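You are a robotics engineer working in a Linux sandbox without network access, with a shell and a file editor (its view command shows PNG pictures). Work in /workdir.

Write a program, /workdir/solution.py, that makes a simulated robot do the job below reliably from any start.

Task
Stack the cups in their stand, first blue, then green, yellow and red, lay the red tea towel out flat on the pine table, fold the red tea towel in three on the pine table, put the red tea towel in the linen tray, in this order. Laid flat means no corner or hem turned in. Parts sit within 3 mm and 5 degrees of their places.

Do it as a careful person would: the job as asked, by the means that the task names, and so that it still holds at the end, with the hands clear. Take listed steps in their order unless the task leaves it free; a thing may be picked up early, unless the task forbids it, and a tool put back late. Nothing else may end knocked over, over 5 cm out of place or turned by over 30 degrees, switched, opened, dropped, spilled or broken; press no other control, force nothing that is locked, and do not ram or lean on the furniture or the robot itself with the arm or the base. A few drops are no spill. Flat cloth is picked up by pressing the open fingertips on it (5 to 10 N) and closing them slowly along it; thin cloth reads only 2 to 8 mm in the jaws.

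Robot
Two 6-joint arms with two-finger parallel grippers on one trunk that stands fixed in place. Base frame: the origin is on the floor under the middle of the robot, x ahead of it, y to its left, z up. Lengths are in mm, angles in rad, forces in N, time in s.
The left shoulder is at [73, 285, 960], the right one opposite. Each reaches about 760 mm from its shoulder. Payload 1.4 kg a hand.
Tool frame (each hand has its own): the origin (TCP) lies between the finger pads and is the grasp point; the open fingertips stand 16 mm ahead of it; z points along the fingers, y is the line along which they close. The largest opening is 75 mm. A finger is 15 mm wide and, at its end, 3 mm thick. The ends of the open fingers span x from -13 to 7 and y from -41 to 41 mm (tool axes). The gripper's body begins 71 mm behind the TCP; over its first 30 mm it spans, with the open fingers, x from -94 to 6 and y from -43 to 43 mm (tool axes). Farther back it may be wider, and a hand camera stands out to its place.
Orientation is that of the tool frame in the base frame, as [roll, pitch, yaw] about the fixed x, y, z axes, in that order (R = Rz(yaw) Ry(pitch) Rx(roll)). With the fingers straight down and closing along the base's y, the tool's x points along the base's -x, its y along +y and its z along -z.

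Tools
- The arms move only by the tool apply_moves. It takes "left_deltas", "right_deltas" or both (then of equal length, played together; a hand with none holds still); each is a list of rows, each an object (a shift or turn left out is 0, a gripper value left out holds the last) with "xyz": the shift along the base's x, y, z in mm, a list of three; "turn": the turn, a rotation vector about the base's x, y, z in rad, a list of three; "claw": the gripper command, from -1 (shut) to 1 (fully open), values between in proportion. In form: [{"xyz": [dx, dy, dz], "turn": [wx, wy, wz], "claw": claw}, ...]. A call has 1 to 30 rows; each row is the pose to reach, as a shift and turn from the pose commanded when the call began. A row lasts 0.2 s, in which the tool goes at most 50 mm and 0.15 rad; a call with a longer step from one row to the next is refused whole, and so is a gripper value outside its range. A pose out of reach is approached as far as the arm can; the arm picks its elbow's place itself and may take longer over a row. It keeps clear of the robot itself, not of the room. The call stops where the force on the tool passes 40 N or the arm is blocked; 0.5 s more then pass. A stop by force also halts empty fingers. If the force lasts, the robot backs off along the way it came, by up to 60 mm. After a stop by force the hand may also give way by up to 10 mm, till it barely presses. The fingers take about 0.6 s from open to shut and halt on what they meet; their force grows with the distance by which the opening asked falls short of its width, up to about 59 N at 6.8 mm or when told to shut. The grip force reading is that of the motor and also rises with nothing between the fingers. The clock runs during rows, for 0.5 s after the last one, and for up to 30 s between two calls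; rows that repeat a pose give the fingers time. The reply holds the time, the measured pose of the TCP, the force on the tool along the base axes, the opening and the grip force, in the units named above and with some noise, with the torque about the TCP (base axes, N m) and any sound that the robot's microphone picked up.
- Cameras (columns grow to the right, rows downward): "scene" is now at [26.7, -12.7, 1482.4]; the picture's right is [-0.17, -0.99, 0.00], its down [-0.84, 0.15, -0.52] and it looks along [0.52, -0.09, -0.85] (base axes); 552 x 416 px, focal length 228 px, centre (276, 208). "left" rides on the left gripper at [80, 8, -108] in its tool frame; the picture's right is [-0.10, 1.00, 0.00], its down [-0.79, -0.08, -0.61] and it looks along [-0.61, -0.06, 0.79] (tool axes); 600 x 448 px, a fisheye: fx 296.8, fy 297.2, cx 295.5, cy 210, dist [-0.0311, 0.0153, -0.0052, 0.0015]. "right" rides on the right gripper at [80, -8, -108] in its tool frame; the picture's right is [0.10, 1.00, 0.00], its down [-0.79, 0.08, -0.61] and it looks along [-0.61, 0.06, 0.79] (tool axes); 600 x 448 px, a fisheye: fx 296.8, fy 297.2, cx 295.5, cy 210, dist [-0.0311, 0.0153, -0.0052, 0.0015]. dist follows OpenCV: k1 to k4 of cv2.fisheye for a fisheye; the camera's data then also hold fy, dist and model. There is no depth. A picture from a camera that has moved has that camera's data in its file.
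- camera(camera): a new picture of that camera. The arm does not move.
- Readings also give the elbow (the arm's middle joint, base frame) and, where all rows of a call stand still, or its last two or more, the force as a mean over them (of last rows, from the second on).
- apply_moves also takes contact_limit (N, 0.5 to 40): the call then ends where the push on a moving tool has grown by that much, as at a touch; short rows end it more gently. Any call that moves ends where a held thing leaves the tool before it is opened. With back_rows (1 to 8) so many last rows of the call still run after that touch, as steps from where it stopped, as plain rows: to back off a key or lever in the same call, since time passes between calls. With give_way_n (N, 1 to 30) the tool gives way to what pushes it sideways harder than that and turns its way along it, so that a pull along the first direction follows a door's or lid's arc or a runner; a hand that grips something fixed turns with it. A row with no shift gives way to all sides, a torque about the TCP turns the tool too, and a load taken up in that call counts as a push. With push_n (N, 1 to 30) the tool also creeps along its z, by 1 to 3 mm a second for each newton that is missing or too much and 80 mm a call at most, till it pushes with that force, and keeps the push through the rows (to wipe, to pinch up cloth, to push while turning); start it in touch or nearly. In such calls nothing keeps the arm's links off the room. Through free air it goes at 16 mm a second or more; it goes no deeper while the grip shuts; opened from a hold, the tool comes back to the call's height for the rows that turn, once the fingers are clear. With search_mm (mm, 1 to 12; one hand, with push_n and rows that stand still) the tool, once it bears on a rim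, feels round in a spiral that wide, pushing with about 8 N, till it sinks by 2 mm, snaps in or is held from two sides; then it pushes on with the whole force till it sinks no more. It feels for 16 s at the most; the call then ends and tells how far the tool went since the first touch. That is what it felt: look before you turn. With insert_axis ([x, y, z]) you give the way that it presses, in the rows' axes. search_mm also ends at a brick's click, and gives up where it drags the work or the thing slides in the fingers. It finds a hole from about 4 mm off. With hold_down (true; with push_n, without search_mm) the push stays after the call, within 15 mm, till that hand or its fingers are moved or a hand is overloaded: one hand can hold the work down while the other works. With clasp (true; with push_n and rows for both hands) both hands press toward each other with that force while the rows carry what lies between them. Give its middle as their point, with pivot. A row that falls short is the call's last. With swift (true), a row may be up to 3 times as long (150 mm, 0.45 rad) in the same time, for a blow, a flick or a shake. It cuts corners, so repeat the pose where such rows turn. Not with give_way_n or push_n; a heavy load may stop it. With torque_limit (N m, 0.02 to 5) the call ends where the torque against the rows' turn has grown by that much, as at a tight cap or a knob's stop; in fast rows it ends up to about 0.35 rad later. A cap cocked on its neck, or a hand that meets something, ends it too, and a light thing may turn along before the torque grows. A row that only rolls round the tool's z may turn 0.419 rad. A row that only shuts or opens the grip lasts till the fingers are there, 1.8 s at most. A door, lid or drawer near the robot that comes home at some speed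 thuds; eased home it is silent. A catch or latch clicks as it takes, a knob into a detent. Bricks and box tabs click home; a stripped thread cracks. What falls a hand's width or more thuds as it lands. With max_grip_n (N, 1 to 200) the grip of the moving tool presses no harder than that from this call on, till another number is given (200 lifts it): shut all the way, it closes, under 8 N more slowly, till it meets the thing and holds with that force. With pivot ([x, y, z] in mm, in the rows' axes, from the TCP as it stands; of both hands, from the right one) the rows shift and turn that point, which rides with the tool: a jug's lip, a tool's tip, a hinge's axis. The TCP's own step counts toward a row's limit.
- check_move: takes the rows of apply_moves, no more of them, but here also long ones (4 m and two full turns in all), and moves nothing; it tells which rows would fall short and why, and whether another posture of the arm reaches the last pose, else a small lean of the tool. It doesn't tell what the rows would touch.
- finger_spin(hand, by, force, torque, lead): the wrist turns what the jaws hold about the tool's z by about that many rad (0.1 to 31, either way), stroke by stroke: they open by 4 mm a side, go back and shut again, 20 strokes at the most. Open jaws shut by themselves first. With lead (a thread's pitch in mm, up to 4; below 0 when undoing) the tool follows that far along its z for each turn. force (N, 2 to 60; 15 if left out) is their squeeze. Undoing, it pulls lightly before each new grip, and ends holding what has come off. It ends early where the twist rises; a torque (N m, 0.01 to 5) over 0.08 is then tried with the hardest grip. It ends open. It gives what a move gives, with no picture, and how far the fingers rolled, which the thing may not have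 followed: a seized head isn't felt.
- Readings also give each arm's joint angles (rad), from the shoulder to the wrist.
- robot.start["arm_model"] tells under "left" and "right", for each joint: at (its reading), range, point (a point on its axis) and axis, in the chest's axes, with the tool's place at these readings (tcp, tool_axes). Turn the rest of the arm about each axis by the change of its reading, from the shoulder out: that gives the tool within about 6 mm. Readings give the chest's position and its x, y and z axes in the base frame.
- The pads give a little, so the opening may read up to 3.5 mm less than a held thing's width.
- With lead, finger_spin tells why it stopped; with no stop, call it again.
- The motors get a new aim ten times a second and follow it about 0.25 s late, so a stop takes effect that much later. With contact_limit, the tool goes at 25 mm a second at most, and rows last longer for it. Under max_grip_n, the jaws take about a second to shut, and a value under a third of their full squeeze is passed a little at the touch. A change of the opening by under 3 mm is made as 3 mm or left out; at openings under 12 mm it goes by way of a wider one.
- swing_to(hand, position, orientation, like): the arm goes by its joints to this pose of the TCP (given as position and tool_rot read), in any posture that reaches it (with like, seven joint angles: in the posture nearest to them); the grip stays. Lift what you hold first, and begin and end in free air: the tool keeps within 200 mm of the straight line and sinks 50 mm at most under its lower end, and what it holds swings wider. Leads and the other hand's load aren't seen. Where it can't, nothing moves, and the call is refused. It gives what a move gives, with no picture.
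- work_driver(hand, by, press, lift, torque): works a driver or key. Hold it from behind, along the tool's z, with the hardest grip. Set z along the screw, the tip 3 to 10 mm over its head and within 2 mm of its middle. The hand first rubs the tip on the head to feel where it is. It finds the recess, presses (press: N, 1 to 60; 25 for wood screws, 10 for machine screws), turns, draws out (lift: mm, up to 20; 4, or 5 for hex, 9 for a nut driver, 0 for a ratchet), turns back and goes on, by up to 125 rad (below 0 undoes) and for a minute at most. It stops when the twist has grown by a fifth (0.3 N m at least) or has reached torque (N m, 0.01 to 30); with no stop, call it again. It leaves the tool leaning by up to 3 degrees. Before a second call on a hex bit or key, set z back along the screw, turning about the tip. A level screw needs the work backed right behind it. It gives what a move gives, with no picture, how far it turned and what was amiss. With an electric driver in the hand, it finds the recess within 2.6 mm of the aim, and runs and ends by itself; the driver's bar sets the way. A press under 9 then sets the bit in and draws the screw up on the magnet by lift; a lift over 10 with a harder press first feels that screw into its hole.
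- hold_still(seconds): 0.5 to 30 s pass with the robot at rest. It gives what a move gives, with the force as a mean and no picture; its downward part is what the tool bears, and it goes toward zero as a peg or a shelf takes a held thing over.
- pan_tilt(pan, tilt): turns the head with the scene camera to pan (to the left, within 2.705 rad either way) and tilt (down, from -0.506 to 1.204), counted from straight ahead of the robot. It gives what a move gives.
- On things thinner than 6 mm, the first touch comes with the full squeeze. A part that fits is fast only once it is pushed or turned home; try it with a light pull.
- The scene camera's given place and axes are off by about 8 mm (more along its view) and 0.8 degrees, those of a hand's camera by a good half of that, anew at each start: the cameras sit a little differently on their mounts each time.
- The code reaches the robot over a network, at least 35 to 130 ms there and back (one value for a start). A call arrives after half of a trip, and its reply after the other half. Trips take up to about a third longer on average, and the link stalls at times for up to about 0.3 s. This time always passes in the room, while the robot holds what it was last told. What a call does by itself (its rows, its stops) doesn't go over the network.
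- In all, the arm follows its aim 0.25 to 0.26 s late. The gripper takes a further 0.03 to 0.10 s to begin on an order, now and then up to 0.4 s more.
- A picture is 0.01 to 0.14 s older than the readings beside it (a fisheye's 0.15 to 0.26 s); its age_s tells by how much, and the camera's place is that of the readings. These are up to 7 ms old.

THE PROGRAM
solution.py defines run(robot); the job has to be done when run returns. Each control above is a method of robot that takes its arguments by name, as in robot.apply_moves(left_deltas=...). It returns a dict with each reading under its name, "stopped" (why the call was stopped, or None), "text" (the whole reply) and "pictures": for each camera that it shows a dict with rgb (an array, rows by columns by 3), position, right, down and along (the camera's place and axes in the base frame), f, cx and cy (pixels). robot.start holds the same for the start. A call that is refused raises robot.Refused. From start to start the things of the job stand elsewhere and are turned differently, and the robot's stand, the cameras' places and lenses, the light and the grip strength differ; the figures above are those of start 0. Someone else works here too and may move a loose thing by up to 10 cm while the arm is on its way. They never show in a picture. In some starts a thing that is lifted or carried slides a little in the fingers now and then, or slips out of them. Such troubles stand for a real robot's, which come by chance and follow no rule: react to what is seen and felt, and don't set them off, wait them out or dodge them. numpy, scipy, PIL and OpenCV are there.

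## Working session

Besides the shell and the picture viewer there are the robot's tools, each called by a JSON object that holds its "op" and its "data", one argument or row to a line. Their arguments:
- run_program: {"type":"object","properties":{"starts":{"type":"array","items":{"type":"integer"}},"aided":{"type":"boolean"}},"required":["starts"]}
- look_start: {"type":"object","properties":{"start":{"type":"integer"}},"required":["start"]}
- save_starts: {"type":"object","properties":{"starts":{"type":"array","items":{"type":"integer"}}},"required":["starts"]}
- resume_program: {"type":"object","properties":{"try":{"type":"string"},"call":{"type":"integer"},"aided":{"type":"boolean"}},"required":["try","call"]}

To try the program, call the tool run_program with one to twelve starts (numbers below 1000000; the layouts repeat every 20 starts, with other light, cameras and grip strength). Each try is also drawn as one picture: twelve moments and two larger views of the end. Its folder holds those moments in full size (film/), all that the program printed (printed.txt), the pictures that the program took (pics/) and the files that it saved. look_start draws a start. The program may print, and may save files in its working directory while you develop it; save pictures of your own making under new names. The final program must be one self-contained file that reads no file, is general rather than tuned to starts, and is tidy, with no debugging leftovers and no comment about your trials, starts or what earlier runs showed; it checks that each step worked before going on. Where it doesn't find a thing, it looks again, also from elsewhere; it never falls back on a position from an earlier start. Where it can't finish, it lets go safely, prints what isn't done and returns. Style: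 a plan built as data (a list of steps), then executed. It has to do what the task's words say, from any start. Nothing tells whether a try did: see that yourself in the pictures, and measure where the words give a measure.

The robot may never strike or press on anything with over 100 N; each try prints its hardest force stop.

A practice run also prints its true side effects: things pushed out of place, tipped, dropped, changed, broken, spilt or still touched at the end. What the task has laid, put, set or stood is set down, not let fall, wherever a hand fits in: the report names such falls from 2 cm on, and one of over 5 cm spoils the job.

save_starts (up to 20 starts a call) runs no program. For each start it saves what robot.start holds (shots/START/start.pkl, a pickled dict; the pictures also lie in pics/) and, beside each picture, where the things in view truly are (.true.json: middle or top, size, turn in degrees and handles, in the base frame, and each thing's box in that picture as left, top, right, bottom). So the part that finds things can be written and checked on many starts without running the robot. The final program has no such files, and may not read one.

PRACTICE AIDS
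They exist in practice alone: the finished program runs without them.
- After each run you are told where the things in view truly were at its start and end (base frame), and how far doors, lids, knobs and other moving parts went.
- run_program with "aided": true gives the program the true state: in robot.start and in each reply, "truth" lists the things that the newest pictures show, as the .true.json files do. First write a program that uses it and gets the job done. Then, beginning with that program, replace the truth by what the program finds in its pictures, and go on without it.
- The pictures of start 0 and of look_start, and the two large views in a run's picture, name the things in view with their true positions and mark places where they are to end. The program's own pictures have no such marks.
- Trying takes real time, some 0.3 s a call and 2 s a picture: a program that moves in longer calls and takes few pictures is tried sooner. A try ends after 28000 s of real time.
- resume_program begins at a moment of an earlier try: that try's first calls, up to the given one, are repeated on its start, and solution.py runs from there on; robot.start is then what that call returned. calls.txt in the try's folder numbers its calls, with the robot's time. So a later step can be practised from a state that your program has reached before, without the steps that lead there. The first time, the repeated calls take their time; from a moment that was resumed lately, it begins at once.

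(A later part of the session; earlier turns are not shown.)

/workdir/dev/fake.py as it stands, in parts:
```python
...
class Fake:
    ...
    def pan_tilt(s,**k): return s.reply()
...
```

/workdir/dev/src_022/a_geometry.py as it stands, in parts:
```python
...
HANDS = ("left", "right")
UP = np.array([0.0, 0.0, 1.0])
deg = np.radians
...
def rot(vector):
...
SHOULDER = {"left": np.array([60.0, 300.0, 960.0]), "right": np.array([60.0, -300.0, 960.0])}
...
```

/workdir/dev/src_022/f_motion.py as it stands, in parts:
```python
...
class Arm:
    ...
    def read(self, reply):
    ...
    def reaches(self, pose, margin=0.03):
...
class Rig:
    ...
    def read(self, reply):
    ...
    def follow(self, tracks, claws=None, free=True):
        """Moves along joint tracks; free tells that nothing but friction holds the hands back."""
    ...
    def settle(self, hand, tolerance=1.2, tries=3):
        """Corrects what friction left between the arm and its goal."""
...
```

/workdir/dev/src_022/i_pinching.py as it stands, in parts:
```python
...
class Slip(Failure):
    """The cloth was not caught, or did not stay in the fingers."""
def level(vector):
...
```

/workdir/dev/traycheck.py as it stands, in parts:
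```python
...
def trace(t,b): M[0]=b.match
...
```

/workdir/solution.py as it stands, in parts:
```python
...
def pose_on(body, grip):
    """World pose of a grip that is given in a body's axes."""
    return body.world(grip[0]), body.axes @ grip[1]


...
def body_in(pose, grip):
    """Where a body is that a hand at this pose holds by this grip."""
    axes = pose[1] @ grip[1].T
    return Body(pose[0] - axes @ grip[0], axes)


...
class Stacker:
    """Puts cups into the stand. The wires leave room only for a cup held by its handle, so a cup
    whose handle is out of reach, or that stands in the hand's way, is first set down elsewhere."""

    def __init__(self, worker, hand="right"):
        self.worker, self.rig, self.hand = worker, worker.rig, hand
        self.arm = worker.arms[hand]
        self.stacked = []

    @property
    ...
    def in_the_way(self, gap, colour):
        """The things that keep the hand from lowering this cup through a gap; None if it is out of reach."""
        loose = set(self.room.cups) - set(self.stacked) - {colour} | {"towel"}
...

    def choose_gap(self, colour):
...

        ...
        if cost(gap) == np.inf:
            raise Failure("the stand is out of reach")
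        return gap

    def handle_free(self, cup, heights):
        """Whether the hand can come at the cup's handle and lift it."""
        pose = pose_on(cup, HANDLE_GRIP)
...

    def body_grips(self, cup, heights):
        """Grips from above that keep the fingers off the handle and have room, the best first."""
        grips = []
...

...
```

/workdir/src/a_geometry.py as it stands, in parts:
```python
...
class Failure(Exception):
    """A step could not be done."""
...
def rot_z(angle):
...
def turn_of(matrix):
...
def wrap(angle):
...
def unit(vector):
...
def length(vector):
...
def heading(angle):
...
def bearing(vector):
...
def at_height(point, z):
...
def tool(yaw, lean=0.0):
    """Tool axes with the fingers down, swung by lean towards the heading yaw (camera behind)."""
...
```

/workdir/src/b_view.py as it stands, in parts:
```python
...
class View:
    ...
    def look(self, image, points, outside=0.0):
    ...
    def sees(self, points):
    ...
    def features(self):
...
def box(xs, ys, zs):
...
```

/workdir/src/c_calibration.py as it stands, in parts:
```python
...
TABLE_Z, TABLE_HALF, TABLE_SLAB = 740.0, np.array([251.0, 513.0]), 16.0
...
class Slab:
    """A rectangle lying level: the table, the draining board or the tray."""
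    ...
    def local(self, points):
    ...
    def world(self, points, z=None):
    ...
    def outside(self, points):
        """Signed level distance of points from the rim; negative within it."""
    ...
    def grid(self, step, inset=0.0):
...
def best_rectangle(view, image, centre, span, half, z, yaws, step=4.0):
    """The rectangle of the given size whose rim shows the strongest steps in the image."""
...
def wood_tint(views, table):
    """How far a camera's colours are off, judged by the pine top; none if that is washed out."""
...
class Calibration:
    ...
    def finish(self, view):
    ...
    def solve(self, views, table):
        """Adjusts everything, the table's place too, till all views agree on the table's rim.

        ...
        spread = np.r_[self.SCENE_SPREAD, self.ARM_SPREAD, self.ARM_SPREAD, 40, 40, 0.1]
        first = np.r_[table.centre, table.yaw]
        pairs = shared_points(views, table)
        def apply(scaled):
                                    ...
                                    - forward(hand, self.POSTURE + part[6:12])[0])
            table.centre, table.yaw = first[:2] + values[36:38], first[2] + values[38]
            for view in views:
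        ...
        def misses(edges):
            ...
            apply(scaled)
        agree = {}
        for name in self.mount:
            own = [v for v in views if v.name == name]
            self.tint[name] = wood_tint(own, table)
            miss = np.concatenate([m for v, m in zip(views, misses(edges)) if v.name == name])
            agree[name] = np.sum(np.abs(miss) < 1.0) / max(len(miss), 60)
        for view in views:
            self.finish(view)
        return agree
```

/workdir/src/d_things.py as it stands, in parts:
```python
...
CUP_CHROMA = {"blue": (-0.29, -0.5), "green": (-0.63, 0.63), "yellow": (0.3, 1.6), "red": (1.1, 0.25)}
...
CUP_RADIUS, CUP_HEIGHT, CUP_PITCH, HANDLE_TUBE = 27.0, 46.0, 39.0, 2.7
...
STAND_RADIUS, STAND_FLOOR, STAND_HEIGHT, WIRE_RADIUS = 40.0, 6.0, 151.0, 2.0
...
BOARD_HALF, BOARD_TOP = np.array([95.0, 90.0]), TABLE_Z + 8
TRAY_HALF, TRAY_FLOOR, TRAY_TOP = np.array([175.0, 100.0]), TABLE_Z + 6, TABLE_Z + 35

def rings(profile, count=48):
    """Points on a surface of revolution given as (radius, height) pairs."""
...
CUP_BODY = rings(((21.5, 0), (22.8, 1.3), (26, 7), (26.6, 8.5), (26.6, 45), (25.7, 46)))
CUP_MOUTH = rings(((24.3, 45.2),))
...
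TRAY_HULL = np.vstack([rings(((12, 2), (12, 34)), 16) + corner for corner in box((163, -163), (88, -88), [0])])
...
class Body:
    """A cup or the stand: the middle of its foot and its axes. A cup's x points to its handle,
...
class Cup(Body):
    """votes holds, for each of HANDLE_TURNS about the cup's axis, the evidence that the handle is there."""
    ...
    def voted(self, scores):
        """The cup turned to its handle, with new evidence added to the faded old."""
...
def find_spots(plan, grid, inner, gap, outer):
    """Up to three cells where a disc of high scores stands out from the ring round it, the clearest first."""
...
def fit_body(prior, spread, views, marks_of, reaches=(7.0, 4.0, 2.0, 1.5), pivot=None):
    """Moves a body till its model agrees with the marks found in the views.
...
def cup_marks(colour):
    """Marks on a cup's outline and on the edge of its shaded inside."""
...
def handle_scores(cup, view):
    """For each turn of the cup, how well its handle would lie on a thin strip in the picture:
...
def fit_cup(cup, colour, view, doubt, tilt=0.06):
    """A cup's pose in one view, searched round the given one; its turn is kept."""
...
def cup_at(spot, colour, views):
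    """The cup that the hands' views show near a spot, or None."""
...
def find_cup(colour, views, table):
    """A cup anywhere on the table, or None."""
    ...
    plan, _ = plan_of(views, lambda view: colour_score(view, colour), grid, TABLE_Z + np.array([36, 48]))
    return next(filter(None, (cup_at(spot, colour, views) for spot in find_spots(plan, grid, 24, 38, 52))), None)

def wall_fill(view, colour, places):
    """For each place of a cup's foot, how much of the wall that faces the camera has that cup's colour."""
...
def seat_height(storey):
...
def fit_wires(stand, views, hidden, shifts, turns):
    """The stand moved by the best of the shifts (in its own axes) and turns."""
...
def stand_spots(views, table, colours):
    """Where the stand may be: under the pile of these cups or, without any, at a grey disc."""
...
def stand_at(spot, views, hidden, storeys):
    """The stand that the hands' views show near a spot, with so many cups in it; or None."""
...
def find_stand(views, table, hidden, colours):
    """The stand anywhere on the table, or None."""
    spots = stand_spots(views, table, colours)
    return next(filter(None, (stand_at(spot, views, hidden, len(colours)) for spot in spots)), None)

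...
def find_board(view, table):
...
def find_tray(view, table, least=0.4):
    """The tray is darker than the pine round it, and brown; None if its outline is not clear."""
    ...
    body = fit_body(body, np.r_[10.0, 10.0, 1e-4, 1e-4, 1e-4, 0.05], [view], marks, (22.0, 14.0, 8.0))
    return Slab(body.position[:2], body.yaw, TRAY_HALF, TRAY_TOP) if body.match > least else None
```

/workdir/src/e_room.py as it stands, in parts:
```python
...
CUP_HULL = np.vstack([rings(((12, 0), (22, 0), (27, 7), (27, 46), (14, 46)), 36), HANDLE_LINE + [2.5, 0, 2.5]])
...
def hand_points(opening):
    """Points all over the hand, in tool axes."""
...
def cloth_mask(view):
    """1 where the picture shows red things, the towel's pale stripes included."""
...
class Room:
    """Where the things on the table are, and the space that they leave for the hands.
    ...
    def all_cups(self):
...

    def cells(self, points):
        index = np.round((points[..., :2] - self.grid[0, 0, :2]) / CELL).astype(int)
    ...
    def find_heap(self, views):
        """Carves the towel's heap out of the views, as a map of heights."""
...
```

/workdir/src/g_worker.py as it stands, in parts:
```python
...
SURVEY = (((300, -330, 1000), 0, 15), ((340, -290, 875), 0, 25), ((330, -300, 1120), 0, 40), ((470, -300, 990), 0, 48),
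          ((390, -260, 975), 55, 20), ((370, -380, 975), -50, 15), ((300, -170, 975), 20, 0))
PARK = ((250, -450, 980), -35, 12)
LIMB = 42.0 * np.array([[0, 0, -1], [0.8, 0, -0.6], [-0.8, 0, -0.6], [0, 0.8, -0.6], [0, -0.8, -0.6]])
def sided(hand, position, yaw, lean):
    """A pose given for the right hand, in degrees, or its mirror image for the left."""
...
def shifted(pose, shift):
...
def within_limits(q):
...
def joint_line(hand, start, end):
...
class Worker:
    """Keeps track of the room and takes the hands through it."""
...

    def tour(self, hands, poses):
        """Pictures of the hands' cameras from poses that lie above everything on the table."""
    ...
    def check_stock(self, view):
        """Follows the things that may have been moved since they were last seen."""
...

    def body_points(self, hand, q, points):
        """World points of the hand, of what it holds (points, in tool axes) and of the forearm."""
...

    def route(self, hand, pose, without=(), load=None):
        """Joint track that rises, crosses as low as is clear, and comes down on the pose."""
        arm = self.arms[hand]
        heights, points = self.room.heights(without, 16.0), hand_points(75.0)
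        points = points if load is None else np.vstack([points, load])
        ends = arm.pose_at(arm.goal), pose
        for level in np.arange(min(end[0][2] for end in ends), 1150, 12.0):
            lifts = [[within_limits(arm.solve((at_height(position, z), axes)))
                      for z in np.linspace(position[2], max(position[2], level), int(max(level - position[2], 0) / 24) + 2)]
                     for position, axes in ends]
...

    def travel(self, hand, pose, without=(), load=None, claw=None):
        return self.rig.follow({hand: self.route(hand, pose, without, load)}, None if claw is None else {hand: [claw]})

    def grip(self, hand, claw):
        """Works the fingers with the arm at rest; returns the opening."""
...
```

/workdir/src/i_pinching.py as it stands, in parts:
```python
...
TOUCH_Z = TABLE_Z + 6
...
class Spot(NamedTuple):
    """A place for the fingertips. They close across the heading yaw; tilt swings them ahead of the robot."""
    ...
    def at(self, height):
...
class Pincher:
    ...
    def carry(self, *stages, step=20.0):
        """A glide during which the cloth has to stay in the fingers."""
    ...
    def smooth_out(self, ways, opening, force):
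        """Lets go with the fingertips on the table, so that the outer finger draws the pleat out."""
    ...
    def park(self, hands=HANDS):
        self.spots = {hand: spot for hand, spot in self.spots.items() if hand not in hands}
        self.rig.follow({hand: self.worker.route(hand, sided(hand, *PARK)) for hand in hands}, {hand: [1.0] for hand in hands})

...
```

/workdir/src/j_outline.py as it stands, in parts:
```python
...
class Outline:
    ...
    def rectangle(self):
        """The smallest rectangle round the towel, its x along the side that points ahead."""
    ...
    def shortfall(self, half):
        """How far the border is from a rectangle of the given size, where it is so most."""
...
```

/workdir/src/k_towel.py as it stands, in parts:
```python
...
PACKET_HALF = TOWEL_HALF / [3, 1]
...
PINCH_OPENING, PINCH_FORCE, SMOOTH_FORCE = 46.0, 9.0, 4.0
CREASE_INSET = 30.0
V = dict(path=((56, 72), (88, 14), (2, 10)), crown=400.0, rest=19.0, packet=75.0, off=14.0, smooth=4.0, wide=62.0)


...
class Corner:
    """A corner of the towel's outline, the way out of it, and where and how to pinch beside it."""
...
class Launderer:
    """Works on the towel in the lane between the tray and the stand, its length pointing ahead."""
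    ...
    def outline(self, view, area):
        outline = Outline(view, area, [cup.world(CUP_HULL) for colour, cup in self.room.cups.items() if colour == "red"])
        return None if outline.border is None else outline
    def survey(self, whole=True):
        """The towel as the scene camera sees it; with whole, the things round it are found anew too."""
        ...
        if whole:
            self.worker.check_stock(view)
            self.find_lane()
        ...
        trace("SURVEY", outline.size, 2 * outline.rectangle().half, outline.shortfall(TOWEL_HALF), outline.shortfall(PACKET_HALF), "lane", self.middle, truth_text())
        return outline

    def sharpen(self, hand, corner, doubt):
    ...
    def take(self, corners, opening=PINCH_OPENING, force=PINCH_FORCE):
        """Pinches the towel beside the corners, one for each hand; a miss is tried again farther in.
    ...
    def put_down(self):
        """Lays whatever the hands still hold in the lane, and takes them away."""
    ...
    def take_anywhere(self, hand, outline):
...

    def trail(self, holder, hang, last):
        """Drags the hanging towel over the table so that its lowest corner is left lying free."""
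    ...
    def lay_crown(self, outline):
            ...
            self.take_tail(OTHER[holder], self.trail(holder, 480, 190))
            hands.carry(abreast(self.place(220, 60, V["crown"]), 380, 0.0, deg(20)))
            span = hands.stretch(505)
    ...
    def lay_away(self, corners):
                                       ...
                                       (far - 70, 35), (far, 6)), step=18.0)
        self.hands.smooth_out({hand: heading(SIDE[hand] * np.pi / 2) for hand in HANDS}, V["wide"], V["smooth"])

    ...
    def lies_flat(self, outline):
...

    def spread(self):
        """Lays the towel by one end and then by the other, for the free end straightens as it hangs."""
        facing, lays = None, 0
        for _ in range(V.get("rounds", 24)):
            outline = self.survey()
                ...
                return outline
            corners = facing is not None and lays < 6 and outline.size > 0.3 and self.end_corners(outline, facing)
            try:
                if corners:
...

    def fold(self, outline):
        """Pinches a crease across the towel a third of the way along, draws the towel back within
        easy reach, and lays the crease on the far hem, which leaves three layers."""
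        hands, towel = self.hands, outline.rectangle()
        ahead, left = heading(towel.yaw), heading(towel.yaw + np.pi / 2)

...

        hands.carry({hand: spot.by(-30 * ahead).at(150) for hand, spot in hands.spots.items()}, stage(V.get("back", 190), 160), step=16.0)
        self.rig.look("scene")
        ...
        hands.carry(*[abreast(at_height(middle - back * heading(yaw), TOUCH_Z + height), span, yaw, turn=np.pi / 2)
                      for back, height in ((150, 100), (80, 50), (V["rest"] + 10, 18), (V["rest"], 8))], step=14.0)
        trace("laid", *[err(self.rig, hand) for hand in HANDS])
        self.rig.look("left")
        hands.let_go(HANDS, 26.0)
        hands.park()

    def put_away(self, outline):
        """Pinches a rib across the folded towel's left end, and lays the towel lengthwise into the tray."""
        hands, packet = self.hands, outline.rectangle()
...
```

```bash
cd /workdir; python3 - <<'E'
def sub(path, old, new, count=1):
    s=open(path).read(); assert old in s,(path,old[:60]); open(path,'w').write(s.replace(old,new) if count==0 else s.replace(old,new,count))
def block(path,start,end,new):
    s=open(path).read(); i=s.index(start); j=s.index(end,i) if end else len(s); open(path,'w').write(s[:i]+new+s[j:])
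C,D,E_,G,I,K='src/c_calibration.py','src/d_things.py','src/e_room.py','src/g_worker.py','src/i_pinching.py','src/k_towel.py'
block(C,'        agree = {}\n',None,'''        agree = {}
        for name in self.mount:
            own = [v for v in views if v.name == name]
            miss = np.concatenate([m for v, m in zip(views, misses(edges)) if v.name == name])
            agree[name] = np.sum(np.abs(miss) < 1.0) / max(len(miss), 60)
            tint = wood_tint(own, table)
            for view in own:
                view.chroma += self.tint[name]
            self.tint[name] = self.tint[name] + tint
        for view in views:
            self.finish(view)
        return agree
''')
sub(D,'''    return Slab(body.position[:2], body.yaw, TRAY_HALF, TRAY_TOP) if body.match > least else None''',
'''    clearly = body.match * view.sees(body.world(TRAY_HULL)).mean() > least
    return Slab(body.position[:2], body.yaw, TRAY_HALF, TRAY_TOP) if clearly else None''')
sub(D,'''    return next(filter(None, (cup_at(spot, colour, views) for spot in find_spots(plan, grid, 24, 38, 52))), None)''',
'''    return first(cup_at(spot, colour, views) for spot in find_spots(plan, grid, 24, 38, 52))''')
sub(D,'''    spots = stand_spots(views, table, colours)
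    return next(filter(None, (stand_at(spot, views, hidden, len(colours)) for spot in spots)), None)''',
'''    return first(stand_at(spot, views, hidden, len(colours)) for spot in stand_spots(views, table, colours))''')
sub(D,'''def rings(profile''','''def first(findings):
    return next(filter(None, findings), None)


def rings(profile''')
sub(C,'first = np.r_[table.centre, table.yaw]','guess = np.r_[table.centre, table.yaw]')
sub(C,'first[:2] + values[36:38], first[2] + values[38]','guess[:2] + values[36:38], guess[2] + values[38]')
sub(E_,'''    def cells(self, points):''','''    def move_stand(self, stand):
        """Takes over a new place of the stand, unless it only repeats what closer looks have shown."""
        old = self.stand or stand
        turn = wrap(4 * (stand.yaw - old.yaw)) / 4
        moved = length(level(stand.position - old.position)) > 7 or abs(turn) > deg(10)
        self.stand = Body(stand.position, rot_z(old.yaw + turn)) if moved else old

    def cells(self, points):''')
sub(G,'''PARK = (''','''OUTLOOKS = ((0, 0, 0), (10, 60, 35), (-30, -50, 60))
PARK = (''')
block(G,'    def tour(','    def body_points(','''    def tour(self, poses, outlook):
        """Pictures of both hands' cameras from poses that lie above everything on the table,
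        moved by the outlook, and last one of the scene camera with the hands parked."""
        views = []
        for pose in [(np.add(position, outlook), yaw, lean) for position, yaw, lean in poses] + [PARK]:
            goals = {hand: within_limits(arm.solve(sided(hand, *pose))) for hand, arm in self.arms.items()}
            self.rig.follow({hand: joint_line(hand, self.arms[hand].goal, q) for hand, q in goals.items()})
            views += [self.rig.look(hand) for hand in HANDS]
        return views + [self.rig.look("scene")]

    def calibrate(self):
        """Finds the table, corrects arms and cameras against it, and takes stock of what is on it."""
        self.rig.read(self.rig.robot.pan_tilt(pan=0.0, tilt=1.02))
        for outlook in OUTLOOKS:
            views = self.tour(SURVEY, outlook)
            table = best_rectangle(views[-1], views[-1].features(), np.array([510.0, 0.0]), (420, 720), TABLE_HALF,
                                   TABLE_Z, deg(np.arange(-8, 8.1, 1)))
            agree = self.rig.calibration.solve(views, table)
            trace("AGREE", *agree.values())
            if min(agree.values()) > 0.2:
                break
        else:
            raise Failure("the cameras do not agree on the table")
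        self.room = Room(table)
        if self.take_stock(views):
            self.search(OUTLOOKS[::-1])

    def take_stock(self, views):
        """Finds all things in the views of a tour; returns the names of those that are not seen."""
        room, table = self.room, self.room.table
        room.board = find_board(views[-1], table) or room.board
        tray = first(find_tray(view, table, 0.7 if view.fisheye else 0.4) for view in views[::-1])
        room.tray = tray or room.tray
        cups = {colour: find_cup(colour, views, table) for colour in CUP_CHROMA if colour not in room.stacked}
        stand = find_stand(views, table, [cup.world(CUP_BODY) for cup in cups.values() if cup], list(room.stacked))
        if stand:
            room.move_stand(stand)
            for colour in list(cups)[:1]:
                seat = room.seat(0, seat_height(len(room.stacked))).position
                fills = [wall_fill(view, colour, seat) for view in views if view.sees(seat + CUP_HEIGHT / 2 * UP)]
                if np.median(fills or [0]) > 0.55:
                    room.stacked[colour] = min(range(4), key=lambda gap: room.seat(gap, 0).axes[0, 0])
                    del cups[colour]
        room.cups = {colour: cup for colour, cup in cups.items() if cup}
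        room.find_heap(views)
        for colour, cup in room.cups.items(): trace("found", colour, cup, cup.sure)
        trace("STOCK", room.stand, list(room.stacked))
        things = {"tray": tray, "stand": stand, **{colour + " cup": cup for colour, cup in cups.items()}}
        return [name for name, thing in things.items() if thing is None]

    def search(self, outlooks=OUTLOOKS):
        """Finds all things anew, looking from other places too where one of them is not seen."""
        for outlook in outlooks:
            self.park()
            missing = self.take_stock(self.tour(SURVEY[3:], outlook))
            if not missing:
                return
        raise Failure("not to be seen: " + ", ".join(missing))

    def all_in_place(self):
        """Whether the scene camera shows the loose cups, the stand and the heap where they are thought to be."""
        room, view = self.room, self.rig.look("scene")
        room.board = find_board(view, room.table) or room.board
        shifts = box((-6, 0, 6), (-6, 0, 6), [0])
        fills = [wall_fill(view, colour, cup.position + shifts).max() for colour, cup in room.cups.items()]
        heap = room.grid[room.heap > 0] + room.heap[room.heap > 0][:, None] / 2 * UP
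        covered = view.look(cloth_mask(view), heap).mean() if len(heap) else 0.0
        offsets = [length(level(spot - room.stand.position)) for spot in stand_spots([view], room.table, list(room.stacked))]
        trace("inplace", np.array(fills) * 100, covered, np.array(offsets))
        return min(fills, default=1) > 0.4 and covered > 0.7 and min(offsets, default=np.inf) < 16

    def follow_stock(self, view):
        """Follows, with the scene camera, the tray, the board and the pile of cups."""
        room = self.room
        room.tray = find_tray(view, room.table, 0.85) or room.tray
        room.board = find_board(view, room.table) or room.board
        for spot in stand_spots([view], room.table, list(room.stacked)) if room.stacked else ():
            room.move_stand(replace(room.stand, position=spot))

''')
sub(G,'''    def route(self, hand, pose, without=(), load=None):''','''    def route(self, hand, pose, without=(), load=None, wary=True):''')
sub(G,'self.room.heights(without, 16.0)','self.room.heights(without, 16.0, wary)')
sub(G,'''        for level in np.arange(min(end[0][2] for end in ends), 1150, 12.0):
            lifts = [[within_limits(arm.solve((at_height(position, z), axes)))
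                      for z in np.linspace(position[2], max(position[2], level), int(max(level - position[2], 0) / 24) + 2)]''',
'''        for top in np.arange(min(end[0][2] for end in ends), 1150, 12.0):
            lifts = [[within_limits(arm.solve((at_height(position, z), axes)))
                      for z in np.linspace(position[2], max(position[2], top), int(max(top - position[2], 0) / 24) + 2)]''')
block(G,'    def travel(','    def grip(','''    def travel(self, hand, pose, claw=None, **options):
        if not self.rig.follow({hand: self.route(hand, pose, **options)}, None if claw is None else {hand: [claw]}):
            raise Slip("the %s hand was stopped on its way" % hand)

    def park(self, hands=HANDS):
        """Takes the open hands out of the scene camera's view of the table."""
        for _ in range(3):
            away = [hand for hand in hands if length(self.arms[hand].pose[0] - sided(hand, *PARK)[0]) > 30]
            if away:
                self.rig.follow({hand: self.route(hand, sided(hand, *PARK)) for hand in away}, {hand: [1.0] for hand in away})

''')
sub(I,'''        self.rig.follow({hand: self.worker.route(hand, sided(hand, *PARK)) for hand in hands}, {hand: [1.0] for hand in hands})''','''        self.worker.park(hands)''')
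sub(K,'self.worker.check_stock(','self.worker.follow_stock(',0)
sub(K,'for colour, cup in self.room.cups.items() if colour == "red"','for colour, cup in self.room.all_cups().items() if colour == "red"')
E
cat > src/h_cups.py <<'E'


# ---------------------------------------------------------------- stacking the cups

HANDLE_GRIP = np.array([45.0, 0.0, 29.0]), tool(np.pi, deg(55))
HANDLE_OPENING, RELEASE_OPENING, HANDLE_BACK, BODY_GRIP_HEIGHT = 36.0, 22.0, 26.0, 33.0
HANDLE_WIDTHS, BODY_WIDTHS = (2.5, 10.0), (47.0, 59.0)
HOVER = STAND_HEIGHT + 12


def claw_for(opening):
    return min(opening / 37.5 - 1, 1.0)


def pose_on(body, grip):
    """World pose of a grip that is given in a body's axes."""
    return body.world(grip[0]), body.axes @ grip[1]


def grip_of(body, pose):
    return body.local(pose[0]), body.axes.T @ pose[1]


def body_in(pose, grip):
    """Where a body is that a hand at this pose holds by this grip."""
    axes = pose[1] @ grip[1].T
    return Body(pose[0] - axes @ grip[0], axes)


def load_of(grip):
    return (CUP_HULL - grip[0]) @ grip[1]


def upright(cup):
    return replace(cup, position=cup.world(CUP_HEIGHT / 2 * UP) - CUP_HEIGHT / 2 * UP, axes=rot_z(cup.yaw))


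class Stacker:
    """Puts cups into the stand. The wires leave room only for a cup held by its handle, so a cup
    whose handle is out of reach, or that stands in the hand's way, is first set down elsewhere."""

    def __init__(self, worker, shift_towel, hand="right"):
        self.worker, self.rig, self.shift_towel = worker, worker.rig, shift_towel
        self.hand, self.arm = hand, worker.arms[hand]
        self.held = None

    @property
    def room(self):
        return self.worker.room

    @property
    def next_seat(self):
        return seat_height(len(self.room.stacked))

    def way_in_free(self, gap, heights):
        poses = [pose_on(self.room.seat(gap, height), HANDLE_GRIP) for height in (self.next_seat - 4, HOVER + 10)]
        poses += [shifted(pose, HANDLE_BACK * self.room.seat(gap, 0).axes[:, 0]) for pose in poses]
        return all(self.worker.fits(self.hand, pose, heights, hand_points(HANDLE_OPENING), 2.0) for pose in poses)

    def in_the_way(self, gap, colour):
        """The things that keep the hand from lowering this cup through a gap; None if it is out of reach."""
        loose, fixed = set(self.room.cups) - {colour} | {"towel"}, {"stand", colour}
        if not self.way_in_free(gap, self.room.heights(loose | fixed)):
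            return None
        return [name for name in sorted(loose) if not self.way_in_free(gap, self.room.heights(loose - {name} | fixed, 12.0))]

    def choose_gap(self, colour):
        def cost(gap):
            blocking = self.in_the_way(gap, colour)
            if blocking is None:
                return np.inf
            handle = self.room.seat(gap, 0).axes[:, 0]
            turn = abs(wrap(bearing(-handle) - bearing(self.room.stand.position - SHOULDER[self.hand])))
            unlike = any(other != gap for other in self.room.stacked.values())
            return 2 * turn + 0.5 * len(blocking) + 2 * ("towel" in blocking) + 3 * unlike

        gap = min(range(4), key=cost)
        if cost(gap) == np.inf:
            raise Failure("the stand is out of reach")
        return gap

    def handle_free(self, cup, heights):
        """Whether the hand can come at the cup's handle and lift it."""
        pose = pose_on(cup, HANDLE_GRIP)
        poses = pose, shifted(pose, HANDLE_BACK * cup.axes[:, 0]), shifted(pose, 130 * UP)
        return cup.tilt < deg(6) and all(
            self.worker.fits(self.hand, pose, heights, hand_points(HANDLE_OPENING), 5.0, 0.12) for pose in poses)

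    def body_grips(self, cup, heights):
        """Grips from above that keep the fingers off the handle and have room, the best first."""
        grips = []
        for turn, lean in product(deg([-40, -25, -10, 10, 25, 40, 130, 145, 160, 180, 200, 215, 230]), deg([0, 12, 24, 36, 45])):
            grip = BODY_GRIP_HEIGHT * UP, tool(turn, lean)
            pose = pose_on(cup, grip)
            if self.arm.reaches(shifted(pose, 55 * UP), 0.05) and self.worker.fits(self.hand, pose, heights, hand_points(75.0)):
                grips.append((lean + 0.2 * np.abs(self.arm.solve(pose)[4:]).sum(), grip))
        return [grip for _, grip in sorted(grips, key=lambda entry: entry[0])]

    def places(self, colour, gap, wary=False):
        """Ways to stand a cup flat, clear of the hand's way to the stand and with its handle free;
        the nearest first."""
        room, seat, cup = self.room, self.room.seat(gap, 0), self.room.cups[colour]
        spots = room.table.grid(20.0, 45.0).reshape(-1, 3)
        around = room.heights({colour}, 52.0, wary)[room.cells(spots)]
        if room.board:
            spots[room.board.outside(spots) < -32, 2] = BOARD_TOP
        along, aside = seat.local(spots)[:, :2].T
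        free = (around <= spots[:, 2]) & (length(spots - seat.position) > 130)
        free &= (along < 0) | (along > 290) | (np.abs(aside) > 95)
        spots = spots[free & (length(level(spots - SHOULDER[self.hand])) < 580)]
        spots, heights = spots[np.argsort(length(spots - cup.position))], room.heights({colour}, 12.0, wary)
        for turns in ((0, 25, -25), (50, -50, 75, -75)):
            for spot, turn in product(spots, deg(turns)):
                place = replace(cup, position=spot, axes=rot_z(bearing(SHOULDER[self.hand] - spot) + turn))
                if self.handle_free(place, heights):
                    yield place

    def plan_move(self, colour, gap):
        """A grip on the cup's body and a place to stand it, or None."""
        cup, heights = self.room.cups[colour], self.room.heights({colour}, 12.0)
        grips = self.body_grips(cup, heights) or self.body_grips(cup, self.room.heights({colour}, 4.0))
        for place in self.places(colour, gap) if grips else ():
            for grip in grips:
                pose = pose_on(place, grip)
                if self.arm.reaches(shifted(pose, 45 * UP), 0.07) and self.worker.fits(self.hand, pose, heights, hand_points(75.0)):
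                    return grip, place
        return None

    def see_cup(self, colour, doubt, from_above=False):
        """Measures a cup anew with the hand's camera; from above, its handle too."""
        view, old = self.rig.look(self.hand), self.room.cups[colour]
        fit = fit_cup(old, colour, view, doubt, 0.1 if doubt else 0.04)
        cup = Cup(fit.position, fit.axes, fit.match, old.votes)
        cup = cup.voted(handle_scores(fit, view)) if from_above else cup
        trace("see", colour, view, old, cup, cup.sure)
        if cup.match < 0.55:
            raise Slip("the %s cup is not where it was" % colour)
        self.room.cups[colour] = cup if cup.tilt > deg(5) else upright(cup)
        return self.room.cups[colour]

    def look_over(self, colour):
        """Looks down on a cup from several sides, till it is clear where its handle points."""
        cup, heights = self.room.cups[colour], self.room.heights((), 16.0)
        for turn in bearing(cup.position - SHOULDER[self.hand]) + deg([0, 55, -55]):
            poses = ((cup.position + 110 * UP, tool(turn, lean)) for lean in deg([0, 12, 24, 36]))
            pose = not cup.sure and first(pose for pose in poses if self.worker.fits(self.hand, pose, heights, hand_points(75.0)))
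            if pose:
                self.worker.travel(self.hand, pose, 1.0)
                cup = self.see_cup(colour, 12.0, True)

    def shut(self, colour, grip, widths):
        """Shuts the fingers on a cup and makes sure that they hold it."""
        opening = self.worker.grip(self.hand, -1.0)
        trace("shut", opening, grip[0])
        if not widths[0] < opening < widths[1]:
            raise Slip("the fingers missed the %s cup" % colour)
        self.held = colour, grip, widths

    def let_go(self):
        """Opens the hand and takes it up; a leaning hand first backs off."""
        self.held = None
        self.worker.grip(self.hand, max(self.arm.claw, claw_for(self.arm.opening + 30)))
        pose = self.arm.pose
        if pose[1][2, 2] > -np.cos(deg(48)):
            pose = shifted(pose, -HANDLE_BACK * unit(level(pose[1][:, 2])))
        self.rig.move(self.hand, pose, shifted(pose, 55 * UP), step=14.0)

    def set_down(self, place, hover):
        """Carries the held cup low to a place, and stands it there."""
        colour, grip, _ = self.held
        pose = pose_on(place, grip)
        self.worker.travel(self.hand, shifted(pose, hover * UP), without={colour}, load=load_of(grip), wary=hover > 30)
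        self.room.cups[colour] = place
        self.rig.move(self.hand, shifted(pose, -3 * UP), step=7.0, free=False)
        trace("down", self.arm.opening, self.arm.pose[0] - pose[0])
        self.let_go()

    def empty_hand(self):
        """Stands a cup that is still held on a free spot, and takes the hand away."""
        if self.held and self.held[2][0] < self.arm.opening < self.held[2][1]:
            colour, _, widths = self.held
            gap = min(range(4), key=lambda gap: self.room.seat(gap, 0).axes[0, 0])
            place = widths == HANDLE_WIDTHS and first(self.places(colour, gap, wary=True))
            try:
                self.set_down(place or upright(self.room.cups[colour]), 45.0)
            except Slip:
                self.let_go()
        elif self.arm.claw < 0:
            self.let_go()

    def move_cup(self, colour, grip, place):
        planned = self.room.cups[colour]
        self.worker.travel(self.hand, shifted(pose_on(planned, grip), 55 * UP), 1.0)
        cup = self.see_cup(colour, 12.0, True)
        if abs(wrap(cup.yaw - planned.yaw)) > deg(12):
            return
        pose = pose_on(cup, grip)
        if not self.rig.move(self.hand, shifted(pose, 40 * UP), pose, step=14.0):
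            raise Slip("the hand was stopped over the %s cup" % colour)
        self.rig.settle(self.hand, 2.5, 1)
        self.shut(colour, grip_of(cup, self.arm.pose), BODY_WIDTHS)
        self.set_down(replace(place, votes=cup.votes), 22.0)
        self.see_cup(colour, 10.0, True)

    def take_handle(self, colour):
        """Pinches the cup's handle and lifts it."""
        def before(cup):
            return shifted(pose_on(upright(cup), HANDLE_GRIP), HANDLE_BACK * heading(cup.yaw))

        self.worker.travel(self.hand, shifted(before(self.room.cups[colour]), 115 * UP), 1.0)
        pose = before(self.see_cup(colour, 12.0))
        self.rig.move(self.hand, shifted(pose, 80 * UP), pose, step=20.0, claw=claw_for(HANDLE_OPENING))
        cup = upright(self.see_cup(colour, 0.0))
        self.rig.move(self.hand, pose_on(cup, HANDLE_GRIP), step=8.0)
        self.rig.settle(self.hand, 2.0, 2)
        self.shut(colour, (cup.local(self.arm.pose[0]) * [1, 0, 1], HANDLE_GRIP[1]), HANDLE_WIDTHS)
        self.rig.move(self.hand, shifted(self.arm.pose, 30 * UP), step=10.0)

    def see_held(self, view):
        """The held cup as the picture shows it, for it may have slid or tipped in the fingers."""
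        colour, (point, axes), _ = self.held
        fits = []
        for pitch in deg([0, 9, -9, 20, -20]):
            guess = body_in(view.tool, (point, rot([0, pitch, 0]) @ axes))
            fits.append(fit_body(guess, np.r_[2.5, 1.5, 2.0, 0.03, 0.05, 1e-4], [view], cup_marks(colour), (6.0, 3.0, 1.5), point))
            if fits[-1].match > 0.85:
                break
        cup = max(fits, key=lambda fit: fit.match)
        tipped = length(turn_of(grip_of(cup, view.tool)[1] @ axes.T))
        trace("held", cup.match, grip_of(cup, view.tool)[0], np.degrees(turn_of(grip_of(cup, view.tool)[1] @ axes.T)), len(fits))
        if cup.match < 0.5 or tipped > deg(8):
            raise Slip("the %s cup has slipped in the fingers" % colour)
        return cup

    def see_stand(self, view, held, gap, doubt):
        """Measures the stand by its wires; returns how far off it was. With cups in it the picture
        tells little about its distance."""
        pile, seat = list(self.room.pile().items()), self.room.seat(gap, 0)
        hidden = [held.world(CUP_BODY)] + [cup.world(CUP_MOUTH) for _, cup in pile[-1:]]
        shifts = box(np.arange(-doubt, doubt + 0.1, 1.5), np.arange(-doubt, doubt + 0.1, 0.5), [0])
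        stand = fit_wires(seat, [view], hidden, shifts, deg([0.0] if pile else np.arange(-5, 5.1, 1.25)))
        off = seat.local(stand.position)
        fill = min([wall_fill(view, colour, at_height(stand.position, cup.position[2])) for colour, cup in pile[-1:]], default=1.0)
        trace("both", "", view, held, held, self.room.stand, stand, off, float(fill))
        if stand.match < 0.17 or abs(off[1]) > 7 or fill < 0.5:
            raise Slip("the stand is not where it was")
        change = [np.clip(off[0] / 2, -2, 2), off[1], 0] if pile else off
        self.room.stand = Body(seat.world(change), stand.axes @ rot_z(-gap * np.pi / 2))
        return length(off)

    def insert(self, gap):
        """Lowers the held cup between the wires on to its seat, lets go, and looks whether it sits there."""
        def over(height, back=0.0):
            seat = self.room.seat(gap, height)
            return shifted(pose_on(seat, grip), back * seat.axes[:, 0])

        (colour, grip, _), lowest = self.held, self.next_seat
        self.worker.travel(self.hand, over(HOVER + 10), without={colour}, load=load_of(grip))
        for doubt in (9.0, 6.0, 3.0):
            view = self.rig.look(self.hand)
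            held = self.see_held(view)
            off = self.see_stand(view, held, gap, doubt)
            grip = grip_of(held, view.tool)
            miss = self.room.seat(gap, 0).local(held.position)[:2]
            self.rig.move(self.hand, over(HOVER), step=8.0)
            if off < 3.5 and length(miss) < 3.5:
                break
        for height in sorted({max(HOVER - 40, lowest + 11), lowest + 11, lowest}, reverse=True):
            moved = self.rig.move(self.hand, over(height), step=9.0 if height > lowest else 4.0, free=height > lowest + 11)
            if moved and height == lowest + 11:
                self.rig.settle(self.hand, 1.5, 2)
            miss = self.room.seat(gap, height).local(body_in(self.arm.pose, grip).position)
            trace("lower", height, miss, self.arm.force)
            if not moved or length(miss) > 7.5 or self.arm.opening < HANDLE_WIDTHS[0]:
                self.rig.move(self.hand, over(HOVER + 10), step=9.0, free=False)
                raise Slip("the %s cup does not go into the stand" % colour)
        self.held = None
        self.worker.grip(self.hand, claw_for(RELEASE_OPENING))
        self.rig.move(self.hand, over(lowest, HANDLE_BACK), over(lowest + 60, HANDLE_BACK + 20), step=12.0)
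        view, seat = self.rig.look(self.hand), self.room.seat(gap, lowest)
        cup = fit_cup(seat, colour, view, 0.0, 0.04)
        trace("see", colour, view, seat, cup, seat.local(cup.position))
        self.rig.move(self.hand, over(HOVER + 10, HANDLE_BACK + 20), step=20.0, claw=1.0)
        if cup.match < 0.35 or abs(cup.position[2] - seat.position[2]) > 5:
            raise Slip("the %s cup is not seen on its seat" % colour)
        self.room.stacked[colour] = gap
        del self.room.cups[colour]

    def advance(self, colour):
        """Does the next thing that brings this cup into the stand."""
        gap = self.choose_gap(colour)
        blocking = self.in_the_way(gap, colour)
        name = "towel" if "towel" in blocking else (blocking + [colour])[0]
        trace("ADVANCE", colour, gap, blocking)
        if name != "towel":
            self.look_over(name)
        if name == colour and self.handle_free(self.room.cups[colour], self.room.heights({colour})):
            self.take_handle(colour)
            self.insert(gap)
            return
        for name in [name] + sorted(self.room.cups, key=lambda other: length(self.room.cups[other].position - self.room.cups[colour].position)):
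            move = name != "towel" and self.plan_move(name, gap)
            break
        if move:
            self.move_cup(name, *move)
        else:
            self.worker.park()
            self.shift_towel()

    def stack(self, colour):
        for _ in range(14):
            self.worker.park()
            if colour not in self.room.stacked and not self.worker.all_in_place():
                self.worker.search()
            try:
                if colour not in self.room.stacked:
                    self.advance(colour)
            except Slip as slip:
                trace("SLIP", slip)
                self.empty_hand()
                self.worker.search()
            if colour in self.room.stacked:
                return
        raise Failure("the %s cup could not be stacked" % colour)
E
```

```text
(no output)
```

```bash
cd /workdir; python3 - <<'E'
def sub(path, old, new, count=1):
    s=open(path).read(); assert old in s,(path,old[:60]); open(path,'w').write(s.replace(old,new) if count==0 else s.replace(old,new,count))
def block(path,start,end,new):
    s=open(path).read(); i=s.index(start); j=s.index(end,i) if end else len(s); open(path,'w').write(s[:i]+new+s[j:])
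H,K='src/h_cups.py','src/k_towel.py'
block(H,'        for name in [name] + sorted(','        if move:','''        move = name != "towel" and self.plan_move(name, gap)
''')
sub(H,'free=height > lowest + 11)','free=height > lowest)')
sub(K,'''V = dict(path=((56, 72), (88, 14), (2, 10)), crown=400.0, rest=19.0, packet=75.0, off=14.0, smooth=4.0, wide=62.0)
''','')
sub(K,'CREASE_INSET = 30.0','CREASE_INSET, CREASE_BACK, RIB_OPENING, RIB_AHEAD = 30.0, 19.0, 75.0, 14.0')
sub(K,'V["crown"]','400')
sub(K,'V["wide"], V["smooth"]','62.0, SMOOTH_FORCE')
sub(K,'V.get("rounds", 24)','20')
sub(K,'V.get("back", 190)','190')
sub(K,'V["rest"]','CREASE_BACK',0)
sub(K,'''                return outline
            corners =''','''                return
            corners =''')
sub(K,'''    def fold(self, outline):''','''    def fold(self):''')
sub(K,'''        hands, towel = self.hands, outline.rectangle()
''','''        hands, outline = self.hands, self.survey()
        if not self.lies_flat(outline):
            raise Slip("the towel does not lie flat")
        towel = outline.rectangle()
''')
sub(K,'''        hands.let_go(HANDS, 26.0)
        hands.park()
''','''        hands.let_go(HANDS, 26.0)
        hands.park()
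        if not self.lies_folded(self.survey()):
            raise Slip("the towel is not folded in three")
''')
sub(K,'''    def spread(self):''','''    def lies_folded(self, outline):
        return 0.29 < outline.size < 0.4 and outline.shortfall(PACKET_HALF) < 22

    def lies_in_tray(self, outline):
        sides = np.sort(2 * outline.rectangle().half)
        trace("TRAY", self.room.tray.outside(outline.border).max(), sides, self.room.tray.local(outline.points.mean(0)))
        return self.room.tray.outside(outline.border).max() < 12 and 0.28 < outline.size < 0.42 and sides[1] > 260

    def spread(self):''')
sub(K,'''    def trail(self''','''    def shift_aside(self):
        """Lifts the heap and piles it up again on the free spot that is farthest to the left."""
        hands, room = self.hands, self.room
        outline = self.survey()
        spots = room.table.grid(10.0, 110.0).reshape(-1, 3)
        spots = spots[(room.heights({"towel"}, 100.0)[room.cells(spots)] <= TABLE_Z) & (spots[:, 0] < 540)]
        if not len(spots):
            raise Failure("there is no room to put the towel aside")
        spot = Spot(spots[(spots[:, 1] - 0.1 * np.abs(spots[:, 0] - self.near - 200)).argmax()])
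        try:
            self.take_anywhere("left", outline)
            hands.carry({"left": hands.spots["left"].at(330)}, {"left": spot.at(360)}, {"left": spot.at(45)})
            hands.let_go(["left"])
        finally:
            self.put_down()
        self.worker.search()

    def trail(self''')
block(K,'    def put_away(self, outline):',None,'''    def carry_packet(self, packet):
        """Pinches a rib across the folded towel's left end, and lays the towel lengthwise into the tray."""
        hands = self.hands
        ahead, left, inset = heading(packet.yaw), heading(packet.yaw + np.pi / 2), RIB_OPENING / 2 + 6
        rib = Corner(packet.world(packet.half), unit(ahead + left), (RIB_AHEAD - packet.half[0]) * ahead - inset * left, packet.yaw)
        self.take({"left": rib}, RIB_OPENING, PINCH_FORCE + 5)
        hang = 2 * packet.half[1] - inset - RIB_OPENING / 2
        hands.carry({"left": Spot(packet.world([0, 30], TOUCH_Z + 160), packet.yaw)},
                    {"left": Spot(packet.world([0, -20], TOUCH_Z + hang + 60), packet.yaw)}, step=18.0)
        self.worker.follow_stock(self.rig.look("scene"))
        tray = self.room.tray
        last = packet.half[1] - hang + 16

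        def over(x, height):
            point = tray.world([x, 6.0], TOUCH_Z + height)
            return {"left": Spot(point, tray.yaw + np.pi / 2, np.clip((point[0] + 0.7 * height - 480) / 260, 0, 1.3))}

        hands.carry(over(0, hang + 60), over(last + hang + 34, hang + 55))
        self.rig.look("scene")
        hands.carry(over(last + hang + 14, hang + 10), over(last + 56, 72), over(last + 88, 14), over(last + 2, 10), step=16.0)
        hands.smooth_out({"left": -1.3 * heading(tray.yaw)}, RIB_OPENING, 3.0)
        hands.park()

    def put_away(self):
        for _ in range(4):
            outline = self.survey()
            if self.lies_in_tray(outline):
                return
            if not self.lies_folded(outline):
                break
            try:
                self.carry_packet(outline.rectangle())
            except Slip as slip:
                trace("SLIP", slip)
                self.put_down()
        raise Slip("the towel does not lie folded in the tray")
''')
E
cat > src/l_plan.py <<'E'


# ---------------------------------------------------------------- the plan

class Step(NamedTuple):
    """A part of the job. Each action checks its own result; redo names the step to go back to
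    where a slip has spoilt what was done."""
    name: str
    action: Callable
    redo: str = None


def make_plan(worker, stacker, launderer):
    spread = "lay the towel out flat"
    return [Step("find the things on the table", worker.calibrate),
            *[Step("stack the %s cup" % colour, partial(stacker.stack, colour)) for colour in CUP_CHROMA],
            Step(spread, launderer.spread),
            Step("fold the towel in three", launderer.fold, spread),
            Step("put the towel in the tray", launderer.put_away, spread)]


def execute(plan, let_go, setbacks=4):
    """Does the steps in their order; returns the names of those that are left undone."""
    names, index = [step.name for step in plan], 0
    while index < len(plan):
        step = plan[index]
        try:
            step.action()
            print("Done:", step.name)
            trace("DONE", step.name)
            index += 1
        except Exception as trouble:
            print("Could not %s: %s" % (step.name, trouble))
            trace("TROUBLE", step.name, trouble, "" if isinstance(trouble, Failure) else _tb.format_exc())
            if not (let_go() and isinstance(trouble, Slip) and step.redo and setbacks):
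                break
            index, setbacks = names.index(step.redo), setbacks - 1
    return names[index:]


def run(robot):
    worker = Worker(robot)
    launderer = Launderer(worker)
    stacker = Stacker(worker, launderer.shift_aside)

    def let_go():
        """Sets down what the hands hold and takes them away; False if that could not be done."""
        try:
            if worker.room:
                stacker.empty_hand()
                launderer.put_down()
        except (Failure, robot.Refused) as trouble:
            print("Could not clear the hands:", trouble)
            return False
        return True

    undone = execute(make_plan(worker, stacker, launderer), let_go)
    print("Not done: " + "; ".join(undone) if undone else "The job is done.")
E
cat dev/fake.py
```

```text
# fake.py : runs solution.py on perfect arms, to catch reach errors and bugs. usage: fake.py run call
import sys,os,pickle,numpy as np
from scipy.spatial.transform import Rotation as Ro
sys.path.insert(0,'/workdir'); os.makedirs('/tmp/fake',exist_ok=True); os.chdir('/tmp/fake')
import solution as S
class Fake:
    class Refused(Exception): pass
    def __init__(s,run,call,corners=None):
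        log=pickle.load(open('/workdir/runs/%s/log.pkl'%run,'rb')); s.last=dict([e for e in log[:call+1] if e and 'left_position' in e[2]][-1][2]); s.start=s.last; s.t=0
        s.pics={n:p for e in log if e for n,p in e[2].get('pictures',{}).items()}
        st=pickle.load(open('/workdir/runs/%s/states.pkl'%run,'rb'))[call]; s.aim={h:st['arms'][h]['aim'] for h in S.HANDS}; s.corners=corners; s.crown=100; s.claw={h:1 for h in S.HANDS}
    def reply(s,pics={}):
        r=dict(s.last); r.update(stopped=None,pictures=pics,clock=s.t)
        for h,(p,R) in s.aim.items(): r[h+'_position']=p.tolist(); r[h+'_tool_rot']=Ro.from_matrix(R).as_euler('xyz').tolist(); r[h+'_opening']=max(2,37.5*(1+s.claw[h]))
        r['truth']=[dict(name='towel',lies_open=0,top_z=0,own_corners=s.corners(s))]
        return r
    def apply_moves(s,**kw):
        for h in S.HANDS:
            rows=kw.get(h+'_deltas')
            if not rows: continue
            p,R=s.aim[h]; worst=9
            for row in rows:
                pose=(p+row['xyz'],S.rot(row['turn'])@R); worst=min(worst,S.joint_margin(S.inverse(h,*pose))); s.claw[h]=row.get('claw',s.claw[h])
            if worst<0.02: print('  margin',S.SPY[0].n,h,round(worst,3),pose[0].round(),S.inverse(h,*pose))
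            s.aim[h]=pose; n=len(rows)
        s.t+=0.2*n+0.6; return s.reply()
    def camera(s,camera): return s.reply({camera:s.pics[camera]})
    def hold_still(s,seconds): s.t+=seconds; return s.reply()
    def pan_tilt(s,**k): return s.reply()
    def swing_to(s,**k): return s.reply()
def corners(s):
    h=max(S.HANDS,key=lambda h:s.aim[h][0][2]-1000*s.claw[h]); p=s.aim[h][0]
    if p[2]>1250: return [list(p+d) for d in ([10,0,-470],[0,30,-400],[0,0,-20],[30,0,-250])]
    if p[2]>850 and s.claw[h]<0:
        k=-1 if h=='left' else 1
        return [[p[0],p[1]+k*260,741],[p[0]+40,p[1]+k*200,741],list(p),[p[0]-30,p[1]+k*100,760]]
    if s.t>s.crown: return [[300,130,741],[690,130,741],[690,-130,741],[300,-130,741]]
    return [[300,-120,741],[510,240,741],[300,350,741],[510,7,741]]
if __name__=='__main__':
    S.run(Fake(sys.argv[1],int(sys.argv[2]),corners)); print(open('trace.txt').read()[-int(sys.argv[3]) if len(sys.argv)>3 else -300:])
```

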